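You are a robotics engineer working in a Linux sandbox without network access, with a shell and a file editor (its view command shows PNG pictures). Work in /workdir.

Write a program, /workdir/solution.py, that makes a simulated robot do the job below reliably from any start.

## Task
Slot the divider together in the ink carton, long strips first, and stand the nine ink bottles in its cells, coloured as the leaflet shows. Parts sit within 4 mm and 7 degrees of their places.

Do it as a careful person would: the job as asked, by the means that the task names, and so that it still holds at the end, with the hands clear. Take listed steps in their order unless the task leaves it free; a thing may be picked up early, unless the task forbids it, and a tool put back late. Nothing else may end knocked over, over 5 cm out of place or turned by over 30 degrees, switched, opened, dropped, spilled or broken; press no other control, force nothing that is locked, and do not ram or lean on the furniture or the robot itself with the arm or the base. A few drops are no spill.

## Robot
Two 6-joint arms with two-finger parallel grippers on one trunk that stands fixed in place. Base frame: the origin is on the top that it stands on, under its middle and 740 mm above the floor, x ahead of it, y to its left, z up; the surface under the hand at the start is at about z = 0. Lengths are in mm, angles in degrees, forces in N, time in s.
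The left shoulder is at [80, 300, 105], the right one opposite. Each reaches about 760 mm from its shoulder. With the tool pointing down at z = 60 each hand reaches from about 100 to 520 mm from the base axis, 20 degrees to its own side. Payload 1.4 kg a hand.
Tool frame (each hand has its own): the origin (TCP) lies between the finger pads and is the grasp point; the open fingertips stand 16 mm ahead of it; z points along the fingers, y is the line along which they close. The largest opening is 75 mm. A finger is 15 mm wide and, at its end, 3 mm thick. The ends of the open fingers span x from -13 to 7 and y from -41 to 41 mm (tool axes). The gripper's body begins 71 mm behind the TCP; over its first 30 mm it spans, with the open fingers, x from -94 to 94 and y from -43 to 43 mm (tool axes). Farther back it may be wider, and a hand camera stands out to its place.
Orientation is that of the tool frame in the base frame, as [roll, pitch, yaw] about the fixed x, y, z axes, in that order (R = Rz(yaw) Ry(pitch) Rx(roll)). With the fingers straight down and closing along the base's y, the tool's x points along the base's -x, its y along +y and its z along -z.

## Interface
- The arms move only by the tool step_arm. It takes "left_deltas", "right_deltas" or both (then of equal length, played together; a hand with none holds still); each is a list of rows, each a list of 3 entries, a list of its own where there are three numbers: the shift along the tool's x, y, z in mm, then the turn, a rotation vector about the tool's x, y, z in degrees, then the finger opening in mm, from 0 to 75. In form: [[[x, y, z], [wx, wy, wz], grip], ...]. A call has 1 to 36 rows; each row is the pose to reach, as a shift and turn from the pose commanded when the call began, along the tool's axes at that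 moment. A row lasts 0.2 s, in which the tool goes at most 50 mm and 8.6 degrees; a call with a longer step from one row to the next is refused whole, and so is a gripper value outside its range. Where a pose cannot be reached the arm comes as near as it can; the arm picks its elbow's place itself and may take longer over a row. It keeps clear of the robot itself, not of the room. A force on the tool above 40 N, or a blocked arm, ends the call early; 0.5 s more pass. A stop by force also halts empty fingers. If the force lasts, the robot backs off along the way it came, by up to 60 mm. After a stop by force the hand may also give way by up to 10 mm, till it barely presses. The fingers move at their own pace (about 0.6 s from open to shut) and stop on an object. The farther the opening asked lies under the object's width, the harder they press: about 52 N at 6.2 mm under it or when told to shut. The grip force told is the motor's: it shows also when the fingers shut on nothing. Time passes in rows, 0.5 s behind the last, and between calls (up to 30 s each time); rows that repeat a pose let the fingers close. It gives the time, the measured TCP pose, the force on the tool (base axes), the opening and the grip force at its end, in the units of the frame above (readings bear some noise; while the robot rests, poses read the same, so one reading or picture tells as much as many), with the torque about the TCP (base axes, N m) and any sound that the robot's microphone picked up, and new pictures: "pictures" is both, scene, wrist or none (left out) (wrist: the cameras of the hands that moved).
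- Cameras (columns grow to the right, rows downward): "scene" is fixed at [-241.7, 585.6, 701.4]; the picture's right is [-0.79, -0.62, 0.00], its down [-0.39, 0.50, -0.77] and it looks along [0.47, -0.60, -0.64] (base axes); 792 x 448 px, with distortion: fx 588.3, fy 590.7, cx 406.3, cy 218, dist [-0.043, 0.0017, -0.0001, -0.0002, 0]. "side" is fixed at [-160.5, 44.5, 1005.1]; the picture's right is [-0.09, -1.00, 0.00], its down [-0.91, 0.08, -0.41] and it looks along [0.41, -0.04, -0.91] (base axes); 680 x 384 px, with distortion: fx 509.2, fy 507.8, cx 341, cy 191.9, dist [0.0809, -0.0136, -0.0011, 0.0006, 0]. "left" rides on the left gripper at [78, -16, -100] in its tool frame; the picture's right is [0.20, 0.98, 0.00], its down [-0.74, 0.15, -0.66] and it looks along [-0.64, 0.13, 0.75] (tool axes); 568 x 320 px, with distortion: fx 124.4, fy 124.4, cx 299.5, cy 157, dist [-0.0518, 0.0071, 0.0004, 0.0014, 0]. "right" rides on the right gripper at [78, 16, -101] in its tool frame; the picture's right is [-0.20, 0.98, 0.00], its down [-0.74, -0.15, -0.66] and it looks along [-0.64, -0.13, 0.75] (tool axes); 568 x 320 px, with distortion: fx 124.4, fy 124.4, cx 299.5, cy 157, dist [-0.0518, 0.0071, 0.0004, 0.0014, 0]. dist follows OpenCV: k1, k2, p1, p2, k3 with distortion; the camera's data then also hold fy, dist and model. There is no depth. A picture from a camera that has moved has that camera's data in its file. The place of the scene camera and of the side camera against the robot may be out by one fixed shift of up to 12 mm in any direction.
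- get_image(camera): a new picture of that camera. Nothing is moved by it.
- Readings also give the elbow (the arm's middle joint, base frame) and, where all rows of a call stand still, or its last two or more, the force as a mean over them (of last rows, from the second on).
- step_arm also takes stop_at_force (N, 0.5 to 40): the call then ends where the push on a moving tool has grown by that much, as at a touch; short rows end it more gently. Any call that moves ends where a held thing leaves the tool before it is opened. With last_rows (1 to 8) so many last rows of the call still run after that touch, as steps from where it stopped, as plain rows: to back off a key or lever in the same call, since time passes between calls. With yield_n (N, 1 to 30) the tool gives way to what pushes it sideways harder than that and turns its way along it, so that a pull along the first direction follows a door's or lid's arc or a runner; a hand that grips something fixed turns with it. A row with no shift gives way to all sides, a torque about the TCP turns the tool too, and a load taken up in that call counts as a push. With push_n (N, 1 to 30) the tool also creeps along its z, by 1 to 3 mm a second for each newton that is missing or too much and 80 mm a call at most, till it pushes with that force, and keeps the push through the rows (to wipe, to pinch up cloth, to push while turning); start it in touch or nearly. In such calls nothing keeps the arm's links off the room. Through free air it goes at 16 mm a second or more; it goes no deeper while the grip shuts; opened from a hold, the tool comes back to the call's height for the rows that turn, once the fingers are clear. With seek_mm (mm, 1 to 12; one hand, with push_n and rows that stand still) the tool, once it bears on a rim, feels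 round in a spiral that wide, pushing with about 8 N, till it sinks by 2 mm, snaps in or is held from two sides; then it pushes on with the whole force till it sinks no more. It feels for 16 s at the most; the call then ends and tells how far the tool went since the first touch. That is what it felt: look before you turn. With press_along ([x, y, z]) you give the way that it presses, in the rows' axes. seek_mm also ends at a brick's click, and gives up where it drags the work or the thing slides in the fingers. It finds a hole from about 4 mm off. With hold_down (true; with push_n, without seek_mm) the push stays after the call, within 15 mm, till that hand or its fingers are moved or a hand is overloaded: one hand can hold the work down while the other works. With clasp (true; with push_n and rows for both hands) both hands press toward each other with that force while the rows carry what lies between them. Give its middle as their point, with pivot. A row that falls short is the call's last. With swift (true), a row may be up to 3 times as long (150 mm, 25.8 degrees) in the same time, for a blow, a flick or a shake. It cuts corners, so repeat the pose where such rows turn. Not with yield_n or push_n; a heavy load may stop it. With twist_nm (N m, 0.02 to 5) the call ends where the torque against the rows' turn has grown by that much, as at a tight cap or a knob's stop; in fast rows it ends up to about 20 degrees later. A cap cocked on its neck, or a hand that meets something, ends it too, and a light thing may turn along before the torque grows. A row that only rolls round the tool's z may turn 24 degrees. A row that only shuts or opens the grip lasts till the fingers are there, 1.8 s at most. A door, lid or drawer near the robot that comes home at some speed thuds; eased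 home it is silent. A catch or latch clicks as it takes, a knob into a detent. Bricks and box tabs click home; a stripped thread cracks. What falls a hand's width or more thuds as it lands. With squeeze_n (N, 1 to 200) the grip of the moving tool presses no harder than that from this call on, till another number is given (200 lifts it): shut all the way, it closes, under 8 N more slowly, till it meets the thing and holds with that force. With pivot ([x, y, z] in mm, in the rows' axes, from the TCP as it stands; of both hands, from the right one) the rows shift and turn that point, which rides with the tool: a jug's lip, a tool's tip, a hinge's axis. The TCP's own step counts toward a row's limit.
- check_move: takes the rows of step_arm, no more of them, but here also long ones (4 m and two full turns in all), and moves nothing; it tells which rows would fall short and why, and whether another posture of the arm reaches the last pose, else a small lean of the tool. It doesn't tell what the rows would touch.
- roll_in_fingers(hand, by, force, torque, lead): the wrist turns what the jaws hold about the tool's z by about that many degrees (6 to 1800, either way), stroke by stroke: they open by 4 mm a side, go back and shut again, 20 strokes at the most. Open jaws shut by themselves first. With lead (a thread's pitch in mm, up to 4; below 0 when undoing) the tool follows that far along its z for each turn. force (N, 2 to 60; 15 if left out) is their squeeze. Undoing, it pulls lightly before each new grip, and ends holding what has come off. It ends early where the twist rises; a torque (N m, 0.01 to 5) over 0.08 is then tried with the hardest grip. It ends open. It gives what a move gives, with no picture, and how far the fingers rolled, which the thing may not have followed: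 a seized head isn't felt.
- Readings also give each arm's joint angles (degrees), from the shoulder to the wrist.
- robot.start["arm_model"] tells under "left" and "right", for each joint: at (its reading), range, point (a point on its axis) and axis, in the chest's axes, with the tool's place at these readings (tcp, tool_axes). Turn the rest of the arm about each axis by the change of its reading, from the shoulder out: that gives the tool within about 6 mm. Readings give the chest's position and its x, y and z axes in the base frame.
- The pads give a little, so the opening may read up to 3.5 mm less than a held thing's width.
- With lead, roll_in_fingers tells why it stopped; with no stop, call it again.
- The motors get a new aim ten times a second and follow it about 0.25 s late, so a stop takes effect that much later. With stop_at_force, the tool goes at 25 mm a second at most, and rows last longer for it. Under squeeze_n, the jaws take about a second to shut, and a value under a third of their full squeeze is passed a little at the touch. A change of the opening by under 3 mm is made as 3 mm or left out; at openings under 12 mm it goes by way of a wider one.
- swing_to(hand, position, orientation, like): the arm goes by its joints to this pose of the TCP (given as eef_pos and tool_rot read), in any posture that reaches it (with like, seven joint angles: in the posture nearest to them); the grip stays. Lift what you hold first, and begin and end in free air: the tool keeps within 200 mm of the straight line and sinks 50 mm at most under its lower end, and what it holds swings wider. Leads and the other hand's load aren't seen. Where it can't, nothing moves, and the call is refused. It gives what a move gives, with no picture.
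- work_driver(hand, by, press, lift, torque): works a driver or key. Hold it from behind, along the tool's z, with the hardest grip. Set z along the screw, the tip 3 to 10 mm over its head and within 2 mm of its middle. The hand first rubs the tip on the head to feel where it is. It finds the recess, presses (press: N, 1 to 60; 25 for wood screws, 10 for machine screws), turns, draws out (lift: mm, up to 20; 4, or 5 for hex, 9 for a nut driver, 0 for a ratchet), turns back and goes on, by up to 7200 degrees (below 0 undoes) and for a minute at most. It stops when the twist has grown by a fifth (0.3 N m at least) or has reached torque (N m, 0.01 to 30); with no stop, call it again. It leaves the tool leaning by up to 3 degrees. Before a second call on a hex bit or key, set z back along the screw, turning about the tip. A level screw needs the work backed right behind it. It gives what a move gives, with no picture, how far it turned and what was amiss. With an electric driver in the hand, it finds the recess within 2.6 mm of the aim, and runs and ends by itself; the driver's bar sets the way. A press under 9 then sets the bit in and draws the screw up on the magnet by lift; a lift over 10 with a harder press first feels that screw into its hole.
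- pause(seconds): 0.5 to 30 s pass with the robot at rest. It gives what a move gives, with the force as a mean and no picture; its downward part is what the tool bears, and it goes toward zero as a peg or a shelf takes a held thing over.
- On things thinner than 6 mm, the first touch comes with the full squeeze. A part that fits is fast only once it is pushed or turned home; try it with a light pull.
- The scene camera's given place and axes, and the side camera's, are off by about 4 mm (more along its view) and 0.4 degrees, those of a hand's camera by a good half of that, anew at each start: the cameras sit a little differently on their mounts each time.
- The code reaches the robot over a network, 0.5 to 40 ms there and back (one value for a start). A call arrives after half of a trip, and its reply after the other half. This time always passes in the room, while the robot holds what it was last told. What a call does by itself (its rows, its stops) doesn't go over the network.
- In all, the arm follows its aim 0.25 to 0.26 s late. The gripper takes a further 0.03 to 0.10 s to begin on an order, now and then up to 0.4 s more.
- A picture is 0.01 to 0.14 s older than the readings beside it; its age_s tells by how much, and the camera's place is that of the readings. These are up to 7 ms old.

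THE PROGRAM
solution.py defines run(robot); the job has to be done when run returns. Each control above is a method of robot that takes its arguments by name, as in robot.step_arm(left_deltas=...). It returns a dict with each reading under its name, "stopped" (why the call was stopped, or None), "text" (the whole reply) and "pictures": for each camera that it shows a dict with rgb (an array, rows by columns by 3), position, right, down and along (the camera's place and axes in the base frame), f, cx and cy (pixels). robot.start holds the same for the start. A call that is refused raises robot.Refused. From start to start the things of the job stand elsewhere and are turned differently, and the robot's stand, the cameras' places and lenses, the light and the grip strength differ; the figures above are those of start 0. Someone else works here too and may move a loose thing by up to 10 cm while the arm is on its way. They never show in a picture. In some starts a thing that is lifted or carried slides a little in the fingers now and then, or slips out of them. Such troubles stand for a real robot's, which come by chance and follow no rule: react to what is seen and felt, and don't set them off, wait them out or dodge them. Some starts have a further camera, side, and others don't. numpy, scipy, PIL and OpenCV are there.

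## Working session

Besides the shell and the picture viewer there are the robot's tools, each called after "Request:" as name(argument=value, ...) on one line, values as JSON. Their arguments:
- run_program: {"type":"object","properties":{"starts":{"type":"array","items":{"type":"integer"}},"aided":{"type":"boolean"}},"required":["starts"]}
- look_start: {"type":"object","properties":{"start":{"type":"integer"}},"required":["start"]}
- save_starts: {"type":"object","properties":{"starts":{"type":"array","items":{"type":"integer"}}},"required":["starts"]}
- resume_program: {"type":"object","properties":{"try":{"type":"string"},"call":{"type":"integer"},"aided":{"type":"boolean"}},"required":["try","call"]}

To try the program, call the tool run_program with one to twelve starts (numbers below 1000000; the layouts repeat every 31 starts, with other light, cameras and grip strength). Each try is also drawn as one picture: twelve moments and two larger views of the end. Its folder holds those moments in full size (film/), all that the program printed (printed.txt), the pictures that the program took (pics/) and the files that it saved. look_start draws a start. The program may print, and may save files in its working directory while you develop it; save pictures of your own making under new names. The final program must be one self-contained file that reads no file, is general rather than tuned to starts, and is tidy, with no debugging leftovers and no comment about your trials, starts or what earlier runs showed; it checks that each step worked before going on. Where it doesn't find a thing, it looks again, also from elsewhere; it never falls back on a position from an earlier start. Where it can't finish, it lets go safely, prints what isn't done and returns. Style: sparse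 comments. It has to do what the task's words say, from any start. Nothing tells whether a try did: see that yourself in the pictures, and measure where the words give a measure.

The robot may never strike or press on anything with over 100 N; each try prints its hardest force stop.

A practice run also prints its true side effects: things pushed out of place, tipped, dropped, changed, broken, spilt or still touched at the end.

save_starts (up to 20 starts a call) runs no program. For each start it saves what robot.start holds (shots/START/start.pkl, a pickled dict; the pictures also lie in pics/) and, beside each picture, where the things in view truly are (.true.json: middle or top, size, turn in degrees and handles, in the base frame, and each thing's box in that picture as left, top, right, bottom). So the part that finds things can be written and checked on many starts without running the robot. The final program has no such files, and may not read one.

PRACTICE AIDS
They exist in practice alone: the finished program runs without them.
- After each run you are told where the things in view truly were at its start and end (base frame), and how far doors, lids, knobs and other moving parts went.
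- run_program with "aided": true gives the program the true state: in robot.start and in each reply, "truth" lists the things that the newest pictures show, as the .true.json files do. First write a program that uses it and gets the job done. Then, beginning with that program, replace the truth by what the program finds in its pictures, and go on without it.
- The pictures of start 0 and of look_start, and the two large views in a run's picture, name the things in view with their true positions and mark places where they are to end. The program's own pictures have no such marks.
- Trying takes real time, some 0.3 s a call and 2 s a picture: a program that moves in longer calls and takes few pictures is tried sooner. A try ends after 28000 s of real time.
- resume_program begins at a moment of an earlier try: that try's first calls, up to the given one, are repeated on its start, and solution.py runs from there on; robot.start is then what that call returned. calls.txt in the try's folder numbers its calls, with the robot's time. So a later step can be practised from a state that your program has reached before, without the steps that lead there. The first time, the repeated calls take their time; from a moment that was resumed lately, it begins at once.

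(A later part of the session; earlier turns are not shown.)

```bash
cd /workdir; sed -n 1,420p solution.py
```

```text
"""Builds the divider in the ink carton and stands the nine bottles in it as the leaflet shows.

The fixed cameras give rough places. Every grasp and every insertion is then steered by fitting
models of the parts to the hand camera's picture. Units are mm and radians.
"""
import contextlib
import functools
import itertools
from collections import Counter, namedtuple

import cv2
import numpy as np
from scipy.ndimage import distance_transform_edt, gaussian_filter1d, maximum_filter
from scipy.spatial import ConvexHull
from scipy.spatial.transform import Rotation

DEG = np.pi / 180
EX, EY, EZ = np.eye(3)

CARTON = np.array([163.0, 145.0, 50.0])
CARD = 4.0
CELL_PITCH = np.array([53.0, 47.0])
STRIP_LENGTH = {"long": 153.0, "short": 135.0}
STRIP_HEIGHT, FLUTE_PITCH = 42.0, 7.7
STAND = np.array([100.0, 170.0, 22.0])
STAND_SLOTS = [("long", -66.0), ("long", -22.0), ("short", 22.0), ("short", 66.0)]
SLOT_FLOOR = 12.0
BOTTLE_RADIUS, BOTTLE_HEIGHT, CAP_RADIUS = 20.0, 79.0, 14.0
LABEL = (17.5, 40.5)
SHEET = np.array([420.0, 297.0])
SHEET_LEAN = 27 * DEG
INKS = ("red", "green", "blue", "yellow")


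class Failed(Exception):
    """A step did not work; it may be tried again."""


class Stuck(Exception):
    """The job cannot be finished."""


# ---------------------------------------------------------------- geometry

def rotation(vector):
    return cv2.Rodrigues(np.asarray(vector, float))[0]


def rotvec(matrix):
    return Rotation.from_matrix(matrix).as_rotvec()


def pose(shift=(0, 0, 0), turn=(0, 0, 0)):
    out = np.eye(4)
    out[:3, :3], out[:3, 3] = rotation(turn), shift
    return out


def on_table(x, y, yaw=0.0):
    return pose((x, y, 0), (0, 0, yaw))


def nudged(frame, twist):
    return frame @ pose(twist[:3], twist[3:])


def between(frame, other):
    """The shift and turn, in the first frame's axes, that lead to the other frame."""
    step = inverse(frame) @ other
    return np.r_[step[:3, 3], rotvec(step[:3, :3])]


def inverse(frame):
    out = np.eye(4)
    out[:3, :3] = frame[:3, :3].T
    out[:3, 3] = -frame[:3, :3].T @ frame[:3, 3]
    return out


def limits(shift, turn):
    return np.r_[np.broadcast_to(shift, 3), np.broadcast_to(turn, 3) * DEG]


def apply(frame, points):
    return np.asarray(points) @ frame[:3, :3].T + frame[:3, 3]


def unit(vectors):
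    return vectors / np.maximum(np.linalg.norm(vectors, axis=-1, keepdims=True), 1e-9)


def wrapped(angle, period=2 * np.pi):
    return (angle + period / 2) % period - period / 2


def grid(*axes):
    return np.stack(np.meshgrid(*axes, indexing="ij"), -1).reshape(-1, len(axes))


# A convex solid is a set of planes (n, d) with n.p + d <= 0 inside.
Solid = namedtuple("Solid", "planes hue")


def hull(points, hue="pale"):
    planes = ConvexHull(np.asarray(points, float)).equations
    return Solid(planes[np.unique(planes.round(5), axis=0, return_index=True)[1]], hue)


def box(low, high, hue="card"):
    normals = np.vstack([np.eye(3), -np.eye(3)])
    return Solid(np.c_[normals, np.r_[-np.asarray(high, float), low]], hue)


def placed(solids, frame, grow=0.0):
    back = inverse(frame)
    return [Solid(s.planes @ back - [0, 0, 0, grow], s.hue) for s in solids]


def cast(eye, rays, solids):
    """First hit of each ray: its length in rays, the solid (-1 for none) and that solid's face."""
    shape, rays = rays.shape[:-1], rays.reshape(-1, 3)
    length, which, face = np.full(len(rays), np.inf), np.full(len(rays), -1), np.full(len(rays), -1)
    for i, solid in enumerate(solids):
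        slope = rays @ solid.planes[:, :3].T
        slope[slope == 0] = 1e-12
        cross = -(solid.planes[:, :3] @ eye + solid.planes[:, 3]) / slope
        entries = np.where(slope < 0, cross, -np.inf)
        enter = entries.max(1)
        hit = (enter < np.where(slope > 0, cross, np.inf).min(1)) & (enter > 0) & (enter < length)
        length[hit], which[hit], face[hit] = enter[hit], i, entries.argmax(1)[hit]
    return length.reshape(shape), which.reshape(shape), face.reshape(shape)


# ---------------------------------------------------------------- models of the things

OUTLINE, BRINK, FLUTES, STRIPE = range(4)
FINGER_LINES = [((7.7, 1.2, 13), (7.7, 5.8, -12)), ((7.7, 7.6, -18), (7.7, 18.9, -45)), ((-60, 3.3, -40), (-8, 0, 13))]
Edges = namedtuple("Edges", "points tangents spans kinds owners")


class Model:
    """Solids, and the lines on them that show in a picture."""

    def __init__(self):
        self.solids, self.lines = [], []

    def add_box(self, low, high, hue="card", axes=(), frame=np.eye(4), trim=3.0):
        low, high = np.array(low, float), np.array(high, float)
        self.solids += placed([box(low, high, hue)], frame)
        for axis in axes:
            for corner in itertools.product(*[(low[k],) if k == axis else (low[k], high[k]) for k in range(3)]):
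                end = np.array(corner)
                end[axis] = high[axis]
                self.add_line(apply(frame, corner), apply(frame, end), OUTLINE, trim)

    def add_line(self, start, end, kind, trim):
        length = np.linalg.norm(end - start)
        trim = min(trim, length / 2)
        count = int((length - 2 * trim) / 4.5) + 1
        for along in np.linspace(trim, length - trim, count):
            tangent = (end - start) / length
            self.lines.append((start + along * tangent, tangent, trim, kind, len(self.solids) - 1))

    def add_strip(self, size, frame):
        half = np.array([STRIP_LENGTH[size], CARD, STRIP_HEIGHT]) / 2
        if size == "long":
            self.add_box(-half, half, "card", (0, 2), frame, trim=6.0)
        else:
            self.add_box(-half, half - 0.2 * EZ, "pale", (0, 2), frame, trim=6.0)
            self.add_box(half * [-1, -1, 1] - 0.2 * EZ, half, "card", (), frame)
        self.add_line(apply(frame, half * [-1, 0, 1]), apply(frame, half * [1, 0, 1]), FLUTES, 10.0)

    def edges(self, eye):
        return Edges(*map(np.array, zip(*self.lines)))


def carton_model(strips=()):
    """The carton with the given (size, frame) strips in it; x is its long way."""
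    model = Model()
    x, y, z = CARTON * [0.5, 0.5, 1]
    for turn, (reach, width) in enumerate([(x, y), (y, x)] * 2):
        side = pose(turn=turn * 90 * DEG * EZ)
        model.add_box((reach - CARD, -width, 0), (reach, width, z), axes=(1,), frame=side, trim=5.0)
        model.add_line(*apply(side, [(reach, width, 0), (reach, width, z)]), OUTLINE, 5.0)
        model.add_line(*apply(side, [(reach - CARD - 0.3, s * (width - CARD), z) for s in (-1, 1)]), BRINK, 5.0)
    model.add_box((1 - x, 1 - y, 0), (x - 1, y - 1, CARD))
    for line in CELL_PITCH[1] * np.array([-0.5, 0.5]):
        model.add_line(np.array([8 - x, line, CARD + 0.9]), np.array([x - 8, line, CARD + 0.9]), STRIPE, 5.0)
    model.solids += [solid for size, frame in strips for solid in placed(strip_model(size).solids, frame)]
    return model


def slot_frame(slot):
    return pose((0, STAND_SLOTS[slot][1], SLOT_FLOOR + STRIP_HEIGHT / 2))


def stand_model(slots):
    model = Model()
    model.add_box(STAND * [-0.5, -0.5, 0], STAND * [0.5, 0.5, 1], axes=(0, 1))
    for slot in slots:
        model.add_strip(STAND_SLOTS[slot][0], slot_frame(slot))
    return model


def strip_model(size):
    model = Model()
    model.add_strip(size, np.eye(4))
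    return model


def ring(radius, z, count=16):
    angles = np.arange(count) * 2 * np.pi / count
    return np.c_[radius * np.cos(angles), radius * np.sin(angles), np.full(count, z)]


class BottleModel:
    """An ink bottle; its origin is the middle of its foot."""

    SHOULDER = [(20.0, 44.0), (19.3, 49.5), (17.3, 55.0), (14.0, 60.0)]
    # Rims as (radius, height, solid, half the arc in degrees), sides as (radius, height, slope, solid).
    RIMS = [(19.7, 0.5, 0, 75), (19.85, LABEL[0], 1, 66), (19.85, LABEL[1], 1, 75), (13.2, BOTTLE_HEIGHT, 3, 180)]
    SIDES = ([(20.0, z, 0.0, 0) for z in (3, 7, 11, 15)] + [(13.5, z, 0.0, 3) for z in (65, 69, 73, 77)]
             + [(19.9, 42.5, 0.0, 2), (19.7, 46.5, 0.12, 2), (19.2, 49.5, 0.24, 2), (18.4, 52, 0.36, 2)])

    def __init__(self, ink):
        r = BOTTLE_RADIUS
        self.solids = [hull(np.vstack([ring(*step) for step in steps]), hue) for steps, hue in [
            ([(r, 0), (r, LABEL[0])], ink),
            ([(r, LABEL[0]), (r, LABEL[1])], "pale"),
            ([(r, LABEL[1])] + self.SHOULDER, ink),
            ([(CAP_RADIUS, 60), (CAP_RADIUS, BOTTLE_HEIGHT)], ink)]]

    def edges(self, eye):
        lines = []
        facing = np.arctan2(eye[1], eye[0])
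        for radius, z, owner, reach in self.RIMS:
            for a in facing + np.linspace(-reach, reach, 15) * DEG + np.pi * (eye[2] < z < 1):
                out = np.array([np.cos(a), np.sin(a), 0])
                lines.append((radius * out + z * EZ, np.cross(EZ, out), 1.5, OUTLINE, owner))
        for radius, z, slope, owner in self.SIDES:
            cosine = (radius - slope * (eye[2] - z)) / max(np.hypot(eye[0], eye[1]), 1.0)
            if abs(cosine) < 0.9:
                for a in facing + np.array([-1, 1]) * np.arccos(cosine):
                    out = np.array([np.cos(a), np.sin(a), 0])
                    lines.append((radius * out + z * EZ, unit(EZ - slope * out), 1.5, OUTLINE, owner))
        return Edges(*map(np.array, zip(*lines)))


def hand_solids(opening):
    """Fingers and gripper body in the tool frame."""
    finger = np.array([(x, y, z) for x, z, thick in [(7, 16, 3), (-5, 16, 3), (7, -55, 24), (7, -70, 24),
                                                      (-90, -55, 24), (-90, -70, 24)] for y in (0, thick)], float)
    fingers = [hull((finger + [0, opening / 2, 0]) * [1, side, 1]) for side in (-1, 1)]
    return fingers + [box((-95, -43, -90), (8, 43, -64), "pale")]


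def finger_model(opening):
    """The fingers' outlines as the hand's own camera sees them, in the tool frame."""
    model = Model()
    for side in (-1, 1):
        for line in FINGER_LINES:
            model.add_line(*((np.array(line) + [0, opening / 2, 0]) * [1, side, 1])[::-side], BRINK, 2.0)
    return model


# ---------------------------------------------------------------- vision

# Hues as log(R/G) and log(B/G).
HUES = {"table": (-0.38, -0.10), "card": (0.14, -0.26), "pale": (-0.03, 0.0), "line": (-0.5, 0.6),
        "red": (1.2, 0.0), "green": (-0.95, -0.47), "blue": (-0.62, 0.68), "yellow": (0.14, -1.4)}
LUMA = np.array([0.299, 0.587, 0.114])
CHROMA = np.array([[1.0, -0.2], [-1.0, -0.2], [0.0, 0.4]])
Fit = namedtuple("Fit", "frame information support count")


class View:
    """One picture with its lens, its given place and how well each pixel matches each hue."""

    def __init__(self, picture):
        self.rgb = np.asarray(picture["rgb"], np.float32)
        self.focal = np.array([picture["f"], picture.get("fy", picture["f"])])
        self.centre = np.array([picture["cx"], picture["cy"]]) - 0.5
        self.dist = np.asarray(picture.get("dist", np.zeros(5)), float)
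        self.frame = np.eye(4)
        axes = np.array([picture["right"], picture["down"], picture["along"]]).T
        self.frame[:3, :3], self.frame[:3, 3] = Rotation.from_matrix(axes).as_matrix(), picture["position"]
        self.in_front = []
        self._maps = {}
        logs = np.log(cv2.GaussianBlur(self.rgb, (0, 0), 0.8) + 4)
        chroma = logs[..., [0, 2]] - logs[..., [1]]
        table = np.linalg.norm(chroma - HUES["table"], axis=-1) < 0.17
        self.cast, self.level = np.zeros(2), np.median(logs)
        if table.mean() > 0.03:
            self.cast, self.level = np.median(chroma[table], 0) - HUES["table"], np.median(logs[table])
        self.chroma, self.light = (chroma - self.cast).astype(np.float32), logs.mean(-1)

    def match(self, hue):
        if hue not in self._maps:
            self._maps[hue] = np.clip(self._match(hue), 0, 1).astype(np.float32)
        return self._maps[hue]

    def _match(self, hue):
        a, b = self.chroma[..., 0], self.chroma[..., 1]
        if hue.startswith("not "):
            return 1 - self.match(hue[4:])
        if hue == "line":
            return (b - a + 0.3) / 0.4
        if hue == "paper":
            return self.match("pale") * np.clip((self.light - self.level) / 0.35, 0, 1)
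        if hue == "print":
            return 1 - self.match("paper") - self.match("table")
        if hue == "ink":
            return np.max([self.match(ink) for ink in INKS], 0)
        aim = np.array(HUES[hue])
        if hue in INKS:
            base = np.array(HUES["table" if hue == "green" else "card" if hue == "yellow" else "pale"])
            way = aim - base
            along = ((a - base[0]) * way[0] + (b - base[1]) * way[1]) / (way @ way)
            across = abs((a - base[0]) * way[1] - (b - base[1]) * way[0]) / (way @ way)
            return np.clip((along - 0.25) / 0.3, 0, 1) * np.clip(2 - across / np.maximum(0.28 * along, 0.01), 0, 1)
        if hue == "card":
            a, b = a - np.clip(a - aim[0], 0, 0.15), b - np.clip(b - aim[1], -0.25, 0)
        return 1.7 - np.hypot(a - aim[0], b - aim[1]) / 0.13

    def project(self, points):
        """Pixels of points given in the camera's frame; far off for those that it cannot see."""
        depth = points[..., 2]
        x, y = points[..., 0] / np.maximum(depth, 1e-3), points[..., 1] / np.maximum(depth, 1e-3)
        k1, k2, p1, p2, k3 = self.dist
        limit = 1.5 * np.sum((np.array(self.rgb.shape[1::-1]) * 0.6 / self.focal) ** 2)
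        r = np.minimum(x * x + y * y, limit)
        gain = 1 + r * (k1 + r * (k2 + r * k3))
        pixels = np.stack([x * gain + 2 * p1 * x * y + p2 * (r + 2 * x * x),
                           y * gain + p1 * (r + 2 * y * y) + 2 * p2 * x * y], -1) * self.focal + self.centre
        return np.where((r < limit)[..., None], pixels, -1e4)

    def inside(self, pixels, margin=0):
        height, width = self.rgb.shape[:2]
        return ((pixels >= margin) & (pixels <= np.array([width, height]) - 1 - margin)).all(-1)

    def read(self, image, pixels):
        flat = pixels.reshape(-1, 2).astype(np.float32)
        padded = np.zeros((-(-len(flat) // 1024) * 1024 + 1024, 2), np.float32)
        padded[:len(flat)] = flat
        out = cv2.remap(image, padded.reshape(-1, 1024, 2), None, cv2.INTER_LINEAR)
        return out.reshape((-1,) + image.shape[2:])[:len(flat)].reshape(pixels.shape[:-1] + image.shape[2:])

    def visible(self, points):
        """Whether points in the camera's frame are in the picture and clear of known things in front."""
        return self.inside(self.project(points), 1) & (cast(np.zeros(3), points, self.in_front)[0] > 1)


def swatches(model, eye, fineness=18):
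    """Points on and just round a model as the eye sees it, grouped by the hue that they should show."""
    anchors = model.edges(eye).points
    middle = (anchors.min(0) + anchors.max(0)) / 2
    radius = np.linalg.norm(anchors - middle, axis=1).max() * 1.15 + 10
    forward = unit(middle - eye)
    across = unit(np.cross(forward, [0.6, 0.8, 0.0] if abs(forward[2]) > 0.9 else EZ))
    steps = grid(*[np.linspace(-radius, radius, 2 * fineness)] * 2)
    rays = middle - eye + steps[:, :1] * across + steps[:, 1:] * np.cross(forward, across)
    length, which, _ = cast(eye, rays, model.solids)
    halo = cast(eye, rays, placed(model.solids, np.eye(4), 10.0))[0]
    rim = (which < 0) & np.isfinite(halo)
    groups = {"not " + model.solids[0].hue: eye + rays[rim] * halo[rim, None]}
    hues = np.array([s.hue for s in model.solids] + [""])[which]
    for hue in sorted(set(hues) - {""}):
        groups[hue] = eye + rays[hues == hue] * length[hues == hue, None]
    stripes = anchors[model.edges(eye).kinds == STRIPE]
    stripes = stripes[cast(eye, stripes - eye, model.solids)[0] > 0.995]
    if len(stripes) > 20:
        groups["line"] = stripes[::2]
    return groups


def scores(view, groups, frame, shifts):
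    """Mean match of the groups for each shift along the table; hidden points count as unsure."""
    to_camera = inverse(view.frame)
    moves = (np.c_[shifts, np.zeros(len(shifts))] @ to_camera[:3, :3].T).astype(np.float32)
    total, weight = np.zeros(len(shifts)), 0.0
    for hue, points in groups.items():
        points = apply(to_camera @ frame, points).astype(np.float32)
        share = 0.4 if hue in ("line", "pale") else 1.0
        clear = cast(np.zeros(3), points, view.in_front)[0] > 1
        pixels = view.project(points[clear] + moves[:, None])
        inside = view.inside(pixels)
        unsure = 0.3 * (len(points) - inside.sum(1)) + 1e-3
        matched = (view.read(view.match(hue), pixels) * inside).sum(1)
        total += share * (matched + 0.4 * unsure) / (inside.sum(1) + unsure)
        weight += share
    return total / weight


def search(view, sample, guess, reach, swing, step):
    """The best x, y and yaw for a thing on the table near a guess; sample(eye) gives its swatches."""
    (x, y, yaw), best, turn = guess, 0.0, 10 * DEG
    for _ in range(3):
        count = np.ceil(np.broadcast_to(reach, 2) / step)
        shifts = grid(*[np.arange(-n, n + 1) * step for n in count])
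        options = []
        for angle in yaw + np.arange(-round(swing / turn), round(swing / turn) + 1) * turn:
            trial = on_table(x, y, angle)
            score = scores(view, sample(apply(inverse(trial), view.frame[:3, 3])), trial, shifts)
            options.append((score.max(), angle, *(shifts[score.argmax()] + [x, y])))
        best, yaw, x, y = max(options)
        reach, step, swing, turn = step * 1.2, step / 2.5, min(swing, turn * 0.8), turn / 2.5
    return np.array([x, y, yaw]), best


def blobs(view, hue, z, size, least, most):
    """Places over the table, at height z, where a hue fills a patch of the given size."""
    xs, ys = np.arange(-120, 740, 5.0), np.arange(-860, 620, 5.0)
    points = np.c_[grid(xs, ys), np.full(len(xs) * len(ys), z)]
    plan = view.read(view.match(hue), view.project(apply(inverse(view.frame), points))).reshape(len(xs), len(ys))
    plan = cv2.GaussianBlur(plan, (0, 0), size / 15)
    peaks = np.flatnonzero((plan == maximum_filter(plan, int(size / 5) + 3)) & (plan > least))
    return points[peaks[np.argsort(-plan.flat[peaks])[:most]], :2]


Marks = namedtuple("Marks", "points pixels normals strides kinds hues scales")
```

```bash
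cd /workdir; sed -n 420,900p solution.py
```

```text
Marks = namedtuple("Marks", "points pixels normals strides kinds hues scales")


def sort_edges(view, model, frame):
    """The model's edge points that show, each with its kind and its normal in the picture.

    An outline parts its owner's hue from another one, and its normal points away from the owner.
    """
    eye = inverse(frame)[:3, 3]
    points, tangents, spans, kinds, owners = model.edges(eye)
    seen = apply(frame, points)
    pixels = view.project(seen)
    sideways = unit(np.cross(points - eye, tangents))
    along = view.project(apply(frame, points + tangents)) - pixels
    normals = unit(along)[:, ::-1] * [-1, 1]
    scale = np.sum((view.project(apply(frame, points + sideways)) - pixels) * normals, -1)
    scale = np.where(abs(scale) < 1e-3, 1e-3, scale)
    probes = points[:, None] + (sideways / scale[:, None])[:, None] * np.array([-2.2, -0.5, 0.5, 2.2])[:, None]
    which = cast(eye, probes - eye, model.solids)[1]
    names = np.array([s.hue for s in model.solids] + [""])
    hues, own = names[owners], names[which] == names[owners][:, None]
    outline = (own[:, 1] != own[:, 2]) & (own[:, 0] == own[:, 1]) & (own[:, 2] == own[:, 3])
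    keep = np.choose(kinds, [outline, own.all(1), np.linalg.norm(along, axis=1) > 0.45,
                             (which == owners[:, None]).all(1)])
    keep &= (cast(eye, points - eye, model.solids)[0] > 0.992) & view.visible(seen) & view.inside(pixels, 3)
    normals = np.where(((kinds == BRINK) | own[:, 2])[:, None], -normals, normals)
    strides = unit(along) * np.clip(np.linalg.norm(along, axis=1) * spans, 1.0, 11.0)[:, None]
    return Marks(*[a[keep] for a in (points, pixels, normals, strides, kinds, hues, abs(scale))])


def find_edges(view, marks, reach):
    """How far along its normal each edge truly lies, in pixels, and the weight of that finding."""
    steps = np.arange(-reach - 5, reach + 5.01, 0.5)
    ramp = np.linspace(-1, 1, 15)
    trend = np.linalg.qr(np.vander(ramp, 3))[0]
    places = (marks.pixels[:, None, None] + steps[:, None, None] * marks.normals[:, None, None]
              + ramp[:, None] * marks.strides[:, None, None])
    patch = view.read(view.rgb, places) / np.exp(view.level)
    response, gate = np.zeros((len(places), len(steps))), np.ones((len(places), len(steps)))

    def smoothed(values, sigma, shift=0.0):
        kernel = np.exp(-0.5 * ((steps[:, None] + shift - steps) / sigma) ** 2)
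        return np.einsum("ts,ns...->nt...", kernel / kernel.sum(1, keepdims=True), values)

    # The cameras blur colour more than brightness, so each edge is placed by one of the two alone.
    light, tint = patch @ LUMA, patch.mean(2) @ CHROMA
    darkening = -np.gradient(smoothed(light.mean(2), 0.5), 0.5, axis=1)
    way = unit(smoothed(tint, 1.0, 3.0) - smoothed(tint, 1.0, -3.0))
    change = np.sum(np.gradient(smoothed(tint, 1.0), 0.5, axis=1) * way, -1)
    for hue in set(marks.hues):
        rows = np.flatnonzero((marks.hues == hue) & (marks.kinds <= BRINK))
        if not len(rows):
            continue
        match = view.read(view.match(hue), places[rows]).mean(2) if hue else np.ones((len(rows), len(steps)))
        inner, outer = smoothed(match, 0.7, -2.5), smoothed(match, 0.7, 2.5)
        outline = marks.kinds[rows, None] == OUTLINE
        response[rows] = np.where(outline & (hue != "pale"), change[rows] / 0.04, darkening[rows] / 0.09)
        gate[rows] = np.clip(np.where(outline, inner - outer, smoothed(match, 0.7, 1.0)) * 2.5, 0, 1)
    rows = marks.kinds == STRIPE
    blue = patch[rows].mean(2) @ [-1, 0, 1]
    response[rows] = (smoothed(blue, 0.7) - np.maximum(smoothed(blue, 0.7, -3), smoothed(blue, 0.7, 3)) * (reach > 3)
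                      - smoothed(blue, 3.0) * (reach <= 3)) / 0.2
    for row in np.flatnonzero(marks.kinds == FLUTES):
        shades = np.log(light[row] + 0.25)
        ripple = (shades - shades @ trend @ trend.T).var(1)
        energy = np.sqrt(smoothed(ripple[None], max(marks.scales[row] * 1.2, 0.8))[0])
        response[row] = (energy - np.percentile(energy, 25)) / 0.07
    window = np.exp(-0.5 * (steps / (1.5 * reach)) ** 2) * (abs(steps) <= reach)
    peak, rows = (response * gate * window).argmax(1).clip(3, len(steps) - 4), np.arange(len(places))
    strength = (response * gate)[rows, peak]
    peak += np.stack([response[rows, peak + k] for k in range(-2, 3)]).argmax(0) - 2
    left, top, right = (response[rows, peak + k] for k in (-1, 0, 1))
    offsets = steps[peak] + 0.25 * np.clip((left - right) / np.minimum(left + right - 2 * top, -1e-6), -2, 2)
    found = (strength > 0.22) & (top >= np.maximum(left, right)) & (abs(offsets) < reach)
    return offsets, np.clip(strength, 0, 1) ** 2 * found * np.array([1.0, 1.0, 0.5, 2.0])[marks.kinds]


def fit(view, model, guess, spread, start=None, reaches=(7, 5, 3, 2, 1.5, 1.5)):
    """Refines a thing's frame, as the camera has it, by the edges in the picture.

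    spread is the covariance of the guess, in the thing's axes.
    """
    prior, frame = np.linalg.inv(spread), guess if start is None else start
    information, support, count = np.zeros((6, 6)), 0.0, 0
    probe = np.diag([0.1] * 3 + [0.001] * 3)
    for reach in reaches:
        marks = sort_edges(view, model, frame)
        if len(marks.points) < 8:
            return Fit(frame, np.zeros((6, 6)), 0.0, 0)
        offsets, weights = find_edges(view, marks, reach)
        slopes = np.stack([np.sum((view.project(apply(nudged(frame, d), marks.points)) - marks.pixels)
                                  * marks.normals, -1) / d.sum() for d in probe], -1)
        step, away = np.zeros(6), between(guess, frame)
        for tolerance in np.array([3, 2, 1.5, 1, 1, 1]) * max(reach / 4, 0.5):
            trust = weights / (1 + ((offsets - slopes @ step) / tolerance) ** 2) ** 2 / max(reach / 3, 0.5) ** 2
            information = slopes.T @ (slopes * trust[:, None])
            step = np.linalg.solve(information + prior, slopes.T @ (trust * offsets) - prior @ away)
        frame = nudged(frame, step)
        good = (weights > 0) & (abs(offsets - slopes @ step) < 0.8)
        support, count = np.average(good, weights=np.array([1.0, 0.001, 0.3, 1.0])[marks.kinds]), int(good.sum())
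    return Fit(frame, information, support, count)


def shades(view, points):
    """Brightness along rows of points in the camera's frame, less its slow changes."""
    light = np.log(view.read(view.rgb @ LUMA.astype(np.float32), view.project(points.astype(np.float32))) + 4)
    return light - gaussian_filter1d(light, 4.0)


def top_edge(length, across):
    along = np.arange(1.0, length - 1, 0.8) - length / 2
    return grid(across, along, [STRIP_HEIGHT / 2])[:, [1, 0, 2]].reshape(len(across), -1, 3)


def zigzag(view, length, frame):
    """How clearly a strip's fluted top edge shows within a few mm of the frame, and how far to its side."""
    across = np.arange(-6.0, 6.1, 0.5)
    points = top_edge(length, across)
    seen = apply(frame, points)
    pixels = view.project(seen[12])
    clear = view.visible(seen[12] * 0.99) & (np.linalg.norm(np.gradient(pixels, axis=0), axis=1) > 0.36)
    if clear.sum() < 30:
        return 0.0, 0.0
    light = shades(view, seen)
    ripple = (light[4:] - light[:-4]) * clear
    wave = ripple * np.exp(2j * np.pi * points[0, :, 0] / FLUTE_PITCH)
    tuned = (2 * abs(gaussian_filter1d(wave, 10.0)) ** 2 / gaussian_filter1d(clear + 1e-6, 10.0))[:, clear].sum(1)
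    shares = tuned / (gaussian_filter1d(ripple ** 2, 10.0)[:, clear] + 0.002).sum(1)
    return shares[3:-3].max(), across[2:-2][gaussian_filter1d(tuned * shares, 0.7).argmax()]


class Flutes:
    """The pattern on a held strip's top edge; it tells how the strip has slid between the fingers."""

    def __init__(self, view, kind, frame):
        points = top_edge(kind.span, [-1.3, 0, 1.3])
        self.points = points[:, view.visible(apply(frame, points[1]))]
        self.pattern = shades(view, apply(frame, self.points))

    def patterns(self, view, frames, clear):
        seen = np.einsum("nij,rkj->nrki", frames[:, :3, :3], self.points) + frames[:, None, None, :3, 3]
        return unit((shades(view, seen) * clear).reshape(len(frames), -1))

    def find(self, view, frame, pinch):
        """The strip's frame near a guess, turning about the pinch point, and how well the pattern matches there."""
        clear = view.visible(apply(frame, self.points[1]))
        pattern, best = unit((self.pattern * clear).ravel()), np.zeros(3)
        # A short stretch of the pattern matches in many places, so it takes more to be believed.
        doubt = max(0.02, 1.2 / max(clear.sum(), 1))
        for step, counts in [(1.0, (7, 8, 16)), (0.25, (4, 4, 4))]:
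            moves = best + grid(*[np.arange(-n, n + 1) for n in counts]) * step * [1.0, 1.5, 1.5]
            frames = np.tile(np.eye(4), (len(moves), 1, 1))
            frames[:, :3, :3] = Rotation.from_rotvec(moves[:, 2:] * DEG * EY).as_matrix()
            frames[:, :3, 3] = pinch + moves[:, :1] * EX + moves[:, 1:2] * EZ - frames[:, :3, :3] @ pinch
            frames = frame @ frames
            batches = np.array_split(frames, len(frames) // 300 + 1)
            match = np.concatenate([self.patterns(view, batch, clear) @ pattern for batch in batches])
            k = (match - doubt * np.sqrt(np.linalg.norm(moves, axis=1))).argmax()
            best = moves[k]
        return frames[k], match[k]


class Outline:
    """A held bottle's outline; it tells how the bottle has slid between the fingers."""

    def __init__(self, view, kind, frame):
        self.model = kind.model
        spread = np.diag(limits((2, 1, 2), (0.7, 0.7, 0.01)) ** 2)
        found = fit(view, self.model, frame, spread, reaches=(3, 2, 1.5, 1.5))
        # The outline tells the distance poorly, so that is partly kept as it was before the grasp.
        before, after = (apply(each, BOTTLE_HEIGHT / 2 * EZ) for each in (frame, found.frame))
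        self.offset = pose(0.6 * unit(before) * (unit(before) @ (before - after)) * (found.support > 0.55))

    def find(self, view, frame, pinch):
        pivot = np.r_[np.cross(pinch, EY), EY] * 3 * DEG
        spread = np.diag(limits((0.5, 0.4, 2.5), (0.3, 0.1, 0.01)) ** 2) + np.outer(pivot, pivot)
        found = fit(view, self.model, inverse(self.offset) @ frame, spread)
        return self.offset @ found.frame, found.support * (found.count >= 12)


def on_sheet(right, up):
    """Points of the leaflet; its origin is the middle of its lower edge, and x points behind it."""
    right, up = grid(np.atleast_1d(right), np.atleast_1d(up)).T
    return np.c_[up * np.sin(SHEET_LEAN), -right, up * np.cos(SHEET_LEAN)]


def leaflet_swatches(eye):
    rows = np.arange(20, 250, 32)
    return {"paper": np.vstack([on_sheet(np.arange(-200, 201, 25), [5, 13]), on_sheet([-204, 205], rows),
                                on_sheet([-100, 0, 101], rows[:6])]),
            "print": np.vstack([on_sheet([-160, -145, -55, -40, 45, 60], [55, 75, 170, 190]),
                                on_sheet([140, 155], [165, 185])]),
            "ink": CHART,
            "table": on_sheet(np.arange(-200, 201, 25), 0) - 8 * EX}


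def read_chart(view, frame):
    """The inks of the leaflet's view from above, row by row from the top left, and how clear they are."""
    shifts = on_sheet(*[np.arange(-16, 17, 2)] * 2)
    points = CHART[:, None] + on_sheet([-4, 0, 4], [-4, 0, 4])
    pixels = view.project(apply(inverse(view.frame) @ frame, shifts[:, None, None] + points))
    matches = np.stack([view.read(view.match(ink), pixels).mean(-1) for ink in INKS], -1)
    ranked = np.sort(matches, -1)
    margins = ranked[..., -1] - ranked[..., -2]
    best = (margins.mean(1) + margins.min(1)).argmax()
    return tuple(INKS[k] for k in matches[best].argmax(1)), margins[best].min()


CHART = np.vstack([on_sheet(150 + 29.5 * np.array([-1, 0, 1]), 70 + 26.5 * row) for row in (1, 0, -1)])


# ---------------------------------------------------------------- arms

# How far a joint trails its aim: a fixed part, and a part for each mm of the hand's lever.
FRICTION = np.array([0.36, 0.2, 0.85, 0.75, 0.8, 0.8]) * DEG
LOAD_FRICTION = np.array([0, 0.0026, 0, 0.003, 0, 0]) * DEG
SLACK = np.array([0.15, 0.03, 0.03, 0.05, 0.1, 0.13]) * DEG
SCATTER, LEAST_STEP = 0.2 * DEG, 0.25 * DEG
CARRY = np.radians([0.0, -25, 110, 75, 90, 0])
PARKED = CARRY - 25 * DEG * np.eye(6)[0]
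JOINT_SETS = np.array(list(itertools.product((0, 1), repeat=6))[1:])


class Arm:
    """One arm: its kinematics, and moves that allow for the friction and play in its joints.

    A posture holds the true angles: the readings less the play, plus the estimated errors in value.
    """

    def __init__(self, robot, name):
        self.robot, self.name = robot, name
        model, chest = robot.start["arm_model"][name], np.array(robot.start["chest position"]) * EZ
        self.real = np.linalg.norm(model["axis"], axis=1) > 0.5
        self.zero, self.limits = (np.radians(model[key])[self.real] for key in ("at", "range"))
        self.points = np.array(model["point"])[self.real] + chest
        self.axes = unit(np.array(model["axis"])[self.real])
        self.tcp = pose(np.array(model["tcp"]) + chest, rotvec(np.array(model["tool_axes"]).T))
        self.mount = inverse(self.tcp) @ View(robot.start["pictures"][name]).frame
        self.value, self.play, self.joints = np.zeros(6), np.zeros(6), self.zero
        self.lag = np.c_[np.zeros(6), np.ones(6)]
        self.lag_spread = np.tile(np.diag([0.2 * DEG, 0.15]) ** 2, (6, 1, 1))
        self.grip = self.opening = 75.0
        self.aim, self.aim_known = self.zero, False
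        self.keep_clear, self.wariness = [], 0.0

    @property
    def posture(self):
        return self.joints - self.play + self.value

    @property
    def frame(self):
        return self.tool(self.posture)

    def camera(self, change=0.0):
        return self.tool(self.posture + change) @ self.mount

    def links(self, joints):
        """How each link has moved from the model's posture, for any number of postures."""
        angles = (np.asarray(joints) - self.zero)[..., None, None]
        cross = np.cross(np.eye(3), self.axes[:, None])
        moves = np.zeros(angles.shape[:-2] + (4, 4))
        moves[..., :3, :3] = np.eye(3) + np.sin(angles) * cross + (1 - np.cos(angles)) * (cross @ cross)
        moves[..., :3, 3] = self.points - (moves[..., :3, :3] @ self.points[..., None])[..., 0]
        moves[..., 3, 3] = 1
        for k in range(1, 6):
            moves[..., k, :, :] = moves[..., k - 1, :, :] @ moves[..., k, :, :]
        return moves

    def tool(self, joints):
        return self.links(joints)[..., 5, :, :] @ self.tcp

    def pivots(self, links):
        return (links[..., :3, :3] @ self.points[..., None])[..., 0] + links[..., :3, 3]

    def slopes(self, links):
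        """The TCP's shift and the tool's turn, in base axes, for a turn of each joint."""
        axes = (links[..., :3, :3] @ self.axes[..., None])[..., 0]
        levers = (links[..., 5:, :, :] @ self.tcp)[..., :3, 3] - self.pivots(links)
        return np.concatenate([np.cross(axes, levers), axes], -1).swapaxes(-1, -2)

    def solve(self, goals):
        """Postures for tool frames, and how far each is from a joint's stop (below 0 if out of reach)."""
        shape, goals = np.shape(goals)[:-2], np.reshape(goals, (-1, 4, 4))
        joints = np.tile(np.radians([0.0, 10, 100, 60, 90, 0]), (len(goals), 1))
        away = goals[:, :2, 3] - 45 * goals[:, :2, 0] - 165 * goals[:, :2, 2] - self.points[0, :2]
        joints[:, 0] = np.arctan2(away[:, 1], away[:, 0]) * self.axes[0, 2]
        for _ in range(12):
            links = self.links(joints)
            tool = links[:, 5] @ self.tcp
            error = np.c_[goals[:, :3, 3] - tool[:, :3, 3], rotvec(goals[:, :3, :3] @ tool[:, :3, :3].swapaxes(1, 2))]
            miss = (abs(error) * [1, 1, 1, 200, 200, 200]).max(1)
            if miss.max() < 0.01:
                break
            step = np.linalg.solve(self.slopes(links) + 1e-9 * np.eye(6), error[..., None])[..., 0]
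            step /= np.maximum(abs(step[:, :5]).max(1, keepdims=True) / 0.5, 1)
            joints = np.clip(joints + step, *(self.limits + [-0.2, 0.2]).T)
        return joints.reshape(shape + (6,)), np.where(miss < 0.1, self.room(joints), -1.0).reshape(shape)

    def room(self, postures):
        """The least angle left to a stop, to a stretched elbow or to a straight wrist."""
        low = np.maximum(self.limits[:, 0], np.radians([-180, -180, 22, -180, 30, -180]))
        high = np.minimum(self.limits[:, 1], np.radians([180, 180, 165, 180, 150, 180]))
        return np.minimum(postures - self.value - low, high - postures + self.value).min(-1)

    def note(self, reply):
        joints = np.radians(reply[self.name + "_joint angles"])[self.real]
        miss = reply[self.name + "_eef_pos"] - self.tool(joints)[:3, 3]
        joints += np.linalg.pinv(self.slopes(self.links(joints))[:3]) @ miss
        self.play = np.clip(self.play + joints - self.joints, -SLACK, SLACK)
        self.joints, self.opening = joints, reply[self.name + "_grip_width"]

    def restate_aim(self):
        """Rows count from the commanded pose, which is known again only after a swing."""
        frame = self.tool(self.joints)
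        angles = Rotation.from_matrix(frame[:3, :3]).as_euler("xyz", degrees=True)
        like = np.zeros(len(self.real))
        like[self.real] = np.degrees(self.joints)
        self.aim, self.aim_known = self.joints, True
        with contextlib.suppress(self.robot.Refused):
            self.note(self.robot.swing_to(hand=self.name, position=frame[:3, 3].tolist(),
                                          orientation=angles.tolist(), like=like.tolist()))
        self.lag[:, 0] = 0

    def send(self, aims, **options):
        aims = np.vstack([self.aim, np.clip(aims, *(self.limits + [0.003, -0.003]).T)])
        strides = [between(*self.tool(pair)) / limits(44, 7.5) for pair in zip(aims, aims[1:])]
        counts = [int(np.linalg.norm(stride.reshape(2, 3), axis=1).max()) + 1 for stride in strides]
        aims = np.vstack([np.linspace(a, b, n + 1)[1:] for a, b, n in zip(aims, aims[1:], counts)])
        for first in range(0, len(aims), 22):
            batch = aims[first:first + 22]
            steps = [between(self.tool(self.aim), frame) for frame in self.tool(batch)]
            rows = [[step[:3].tolist(), np.degrees(step[3:]).tolist(), float(self.grip)] for step in steps]
            reply = self.robot.step_arm(**{self.name + "_deltas": rows}, pictures="none", **options)
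            self.aim = batch[-1]
            self.note(reply)
            cramped = "would meet" in reply["text"]
            self.wariness = min(self.wariness + 5 * cramped, 20)
            if reply["stopped"] or cramped:
                self.aim, self.aim_known = self.joints, False
                raise Failed(reply["stopped"] or "the %s arm is too near the robot itself" % self.name)
            if abs(self.aim - self.joints).max() > 5 * DEG:
                self.aim_known = False
                raise Failed("the %s arm is held back" % self.name)

    def follow(self, path, pace, learn=False):
        """Goes through the postures at no more than pace mm a row, leading each joint by its lag."""
        path = np.vstack([self.posture, path])
        dense = np.vstack([np.linspace(a, b, 12, endpoint=False) for a, b in zip(path, path[1:])] + [path[-1:]])
        frames = self.tool(dense)
        steps = np.array([between(a, b) for a, b in zip(frames, frames[1:])])
        turn = np.clip(pace / 2, 1, 6) * DEG
        rows = np.maximum(np.linalg.norm(steps[:, :3], axis=1) / pace, np.linalg.norm(steps[:, 3:], axis=1) / turn)
        rows = np.r_[0, np.cumsum(rows + 1e-9)]
        speeds = np.ones(int(np.ceil(rows[-1])))
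        if len(speeds) > 2:
            speeds = np.r_[0.4, speeds, 0.4]
        at = np.cumsum(speeds) / speeds.sum() * rows[-1]
        sag, gain = self.lag.T
        resting = (self.aim + self.joints + sag) / 2
        aims, way, last = [], np.zeros(6), path[0]
        for goal in np.stack([np.interp(at, rows, angles) for angles in dense.T], -1):
            friction = FRICTION + LOAD_FRICTION * abs(self.slopes(self.links(goal))[2])
            moved = abs(goal - last) > 0.1 * DEG
            way, last = np.where(moved, np.sign(goal - last), way), np.where(moved, goal, last)
            aims.append(np.where(way, goal - self.value + sag + way * (gain * friction + SLACK), resting))
        self.send(np.array(aims))
        self.lag_spread[:, 0, 0] += (0.04 * DEG) ** 2 + min(0.02 * abs(path[-1] - path[0])[:4].max(), 0.2 * DEG) ** 2
        if learn:
            self.learn_lag(way * moved * friction)

    def learn_lag(self, friction):
        for k in np.flatnonzero(friction):
            share, spread = np.array([1.0, friction[k]]), self.lag_spread[k]
            gain = spread @ share / (share @ spread @ share + SCATTER ** 2)
            self.lag[k] += gain * np.clip(self.aim[k] - self.joints[k] - share @ self.lag[k], -3 * SCATTER, 3 * SCATTER)
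            self.lag_spread[k] = spread - np.outer(gain, share @ spread)

    def steer(self, goal, carried, tolerance, tries=8, learn=True):
        """Brings a frame that rides with the tool to the goal, moving only the joints that are worth it."""
        def error(change):
            return between(goal, self.tool(self.posture + change) @ carried) / tolerance

        for _ in range(tries):
            miss = error(0.0)
            if abs(miss).max() < 1:
                break
            slopes = np.stack([error(d) - miss for d in np.eye(6) * 1e-3], -1) * 1e3 * JOINT_SETS[:, None]
            steps = -np.linalg.pinv(slopes) @ miss
            steps = np.sign(steps) * np.maximum(abs(steps), LEAST_STEP) * JOINT_SETS
            left = (miss + (slopes @ steps[..., None])[..., 0]) ** 2
            blur = ((slopes * SCATTER) ** 2).sum(-1)
            self.follow([self.posture + steps[(left + left ** 2 + blur).sum(1).argmin()]], 6.0, learn)
        return abs(error(0.0)).max()

    def set_grip(self, opening, **options):
        """Takes any push out of the arm first, so that it does not spring as the fingers move."""
        self.send(np.array([self.joints + self.lag[:, 0]] * 2))
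        self.grip = opening
        self.send(np.array([self.aim] * 2), **options)


# ---------------------------------------------------------------- planning

# How the top of a lift may give way toward the arm: the angle, the height that it pivots about, and its cost.
LEANS = [(0, 0, 0), (5 * DEG, 0, 0.13), (12 * DEG, 0, 0.3), (25 * DEG, 0, 0.65), (20 * DEG, 170, 1.1),
         (2 * DEG, -600, 0.4), (3 * DEG, -800, 0.8)]


def hand_spheres(arm, opening):
    """The hand as spheres (x, y, z, radius) in the tool frame."""
    rows = [(x, side * (opening + thick) / 2, z, thick / 2) for side in (-1, 1) for z, thick, xs in [
        (14, 4, (5, -3)), (6, 4, (5, -4, -11)), (-3, 5, (4, -7, -18)), (-13, 7, (4, -11, -26)),
        (-25, 12, (1, -19, -38)), (-38, 17, (-1, -25, -50)), (-52, 24, (-5, -30, -55, -78))] for x in xs]
    rows += [(x, y, -77, 15) for x in (-81, -56, -31, -7) for y in (-29, 0, 29)]
    rows += [(-45, 0, -110, 35), (-45, 0, -160, 48), (15, 0, -100, 22), (52, 0, -105, 22)]
    return np.array(rows + [(91, 19 * np.sign(arm.mount[1, 3]), -115, 24)], float)


def body(arm, postures, spheres):
    """Centres and radii of the spheres that ride with the tool, then of the forearm's and the upper arm's."""
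    links = arm.links(postures)
    tool, pivots = links[..., 5, :, :] @ arm.tcp, arm.pivots(links)
    hand = spheres[:, :3] @ tool[..., :3, :3].swapaxes(-1, -2) + tool[..., None, :3, 3]
    limbs = [np.linspace(pivots[..., k, :], pivots[..., k - 1, :], count, endpoint=k == 2, axis=-2)
             for k, count in [(4, 2), (3, 5), (2, 8)]]
    return np.concatenate([hand] + limbs, -2), np.r_[spheres[:, 3], np.full(15, 45.0)]


def gap_to(solids, centres, radii):
    """The least gap between a set of spheres and the solids."""
    low, high = centres.reshape(-1, 3).min(0), centres.reshape(-1, 3).max(0)
    corners, gap = grid(*zip(low, high)), np.full(centres.shape[:-2], 60.0)
    for solid in solids:
        normals, offsets = solid.planes[:, :3].T, solid.planes[:, 3]
        if (corners @ normals + offsets).min(0).max() < 80:
            gap = np.minimum(gap, ((centres @ normals + offsets).max(-1) - radii).min(-1))
    return gap


def arm_bulk(arm, posture):
    centres, radii = body(arm, posture, hand_spheres(arm, arm.opening))
    points = centres[:, None] + radii[:, None, None] * grid(*[(-0.75, 0.75)] * 3)
    return [hull(points[part].reshape(-1, 3)) for part in (np.s_[:-15], np.s_[-15:-12], np.s_[-13:-7], np.s_[-8:])]


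def robot_bulk(arm, other):
    """The room that the robot keeps clear for both feet and for the other, parked arm."""
    own, far = (pose(each.points[0] * [1, 1, 0]) for each in (arm, other))
    plate, shoulder = box((-45, -116, 0), (45, 116, 64)), hull(np.vstack([ring(80, 0, 8), ring(80, 150, 8)]))
    return placed([plate], own) + placed([plate, shoulder], far) + placed(arm_bulk(other, PARKED), np.eye(4), 10.0)


def clearance(arm, postures, spheres, solids):
    """The least gap to the solids and to the robot itself, which goes by the joints' readings, for each posture."""
    centres, radii = body(arm, postures - arm.value, spheres)
    hand, upper = centres[..., :len(spheres), :], centres[..., None, -8:, :]
    own = np.linalg.norm(hand[..., None, :] - upper, axis=-1) - np.r_[np.full(7, 35), 58] - spheres[:, 3:]
    own = np.minimum(own.min((-1, -2)), gap_to(arm.keep_clear, centres[..., :-3, :], radii[:-3])) - arm.wariness
    return np.minimum(own, gap_to(solids, *body(arm, postures, spheres)))


def grasp(point, tilt):
    """A thing's frame in the tool's, if the fingers meet that point of it, swung toward its x by tilt."""
    return inverse(pose(point, (0, np.pi - tilt, 0)) @ pose((-1, 0, -8)))


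def column(arm, frame, heights, lean):
    """A thing's frames as it is lifted straight up; above the third height it leans toward the arm."""
    outward = unit((frame[:3, 3] - arm.points[0]) * [1, 1, 0])
    pivot, frames = frame[:3, 3] + lean[1] * EZ, []
    for height in heights:
        angle = lean[0] * max(height - heights[2], 0) / (heights[-1] - heights[2])
        frames.append(pose(pivot + height * EZ, np.cross(outward, EZ) * angle) @ pose(-pivot) @ frame)
    return np.array(frames)


def rate(arm, frames, carried, opening, load, solids):
    """The cost of each run of frames, infinite where the arm cannot hold a thing so.

    The first three frames of a run are close work and need more room; the load must be clear in the rest.
    """
```

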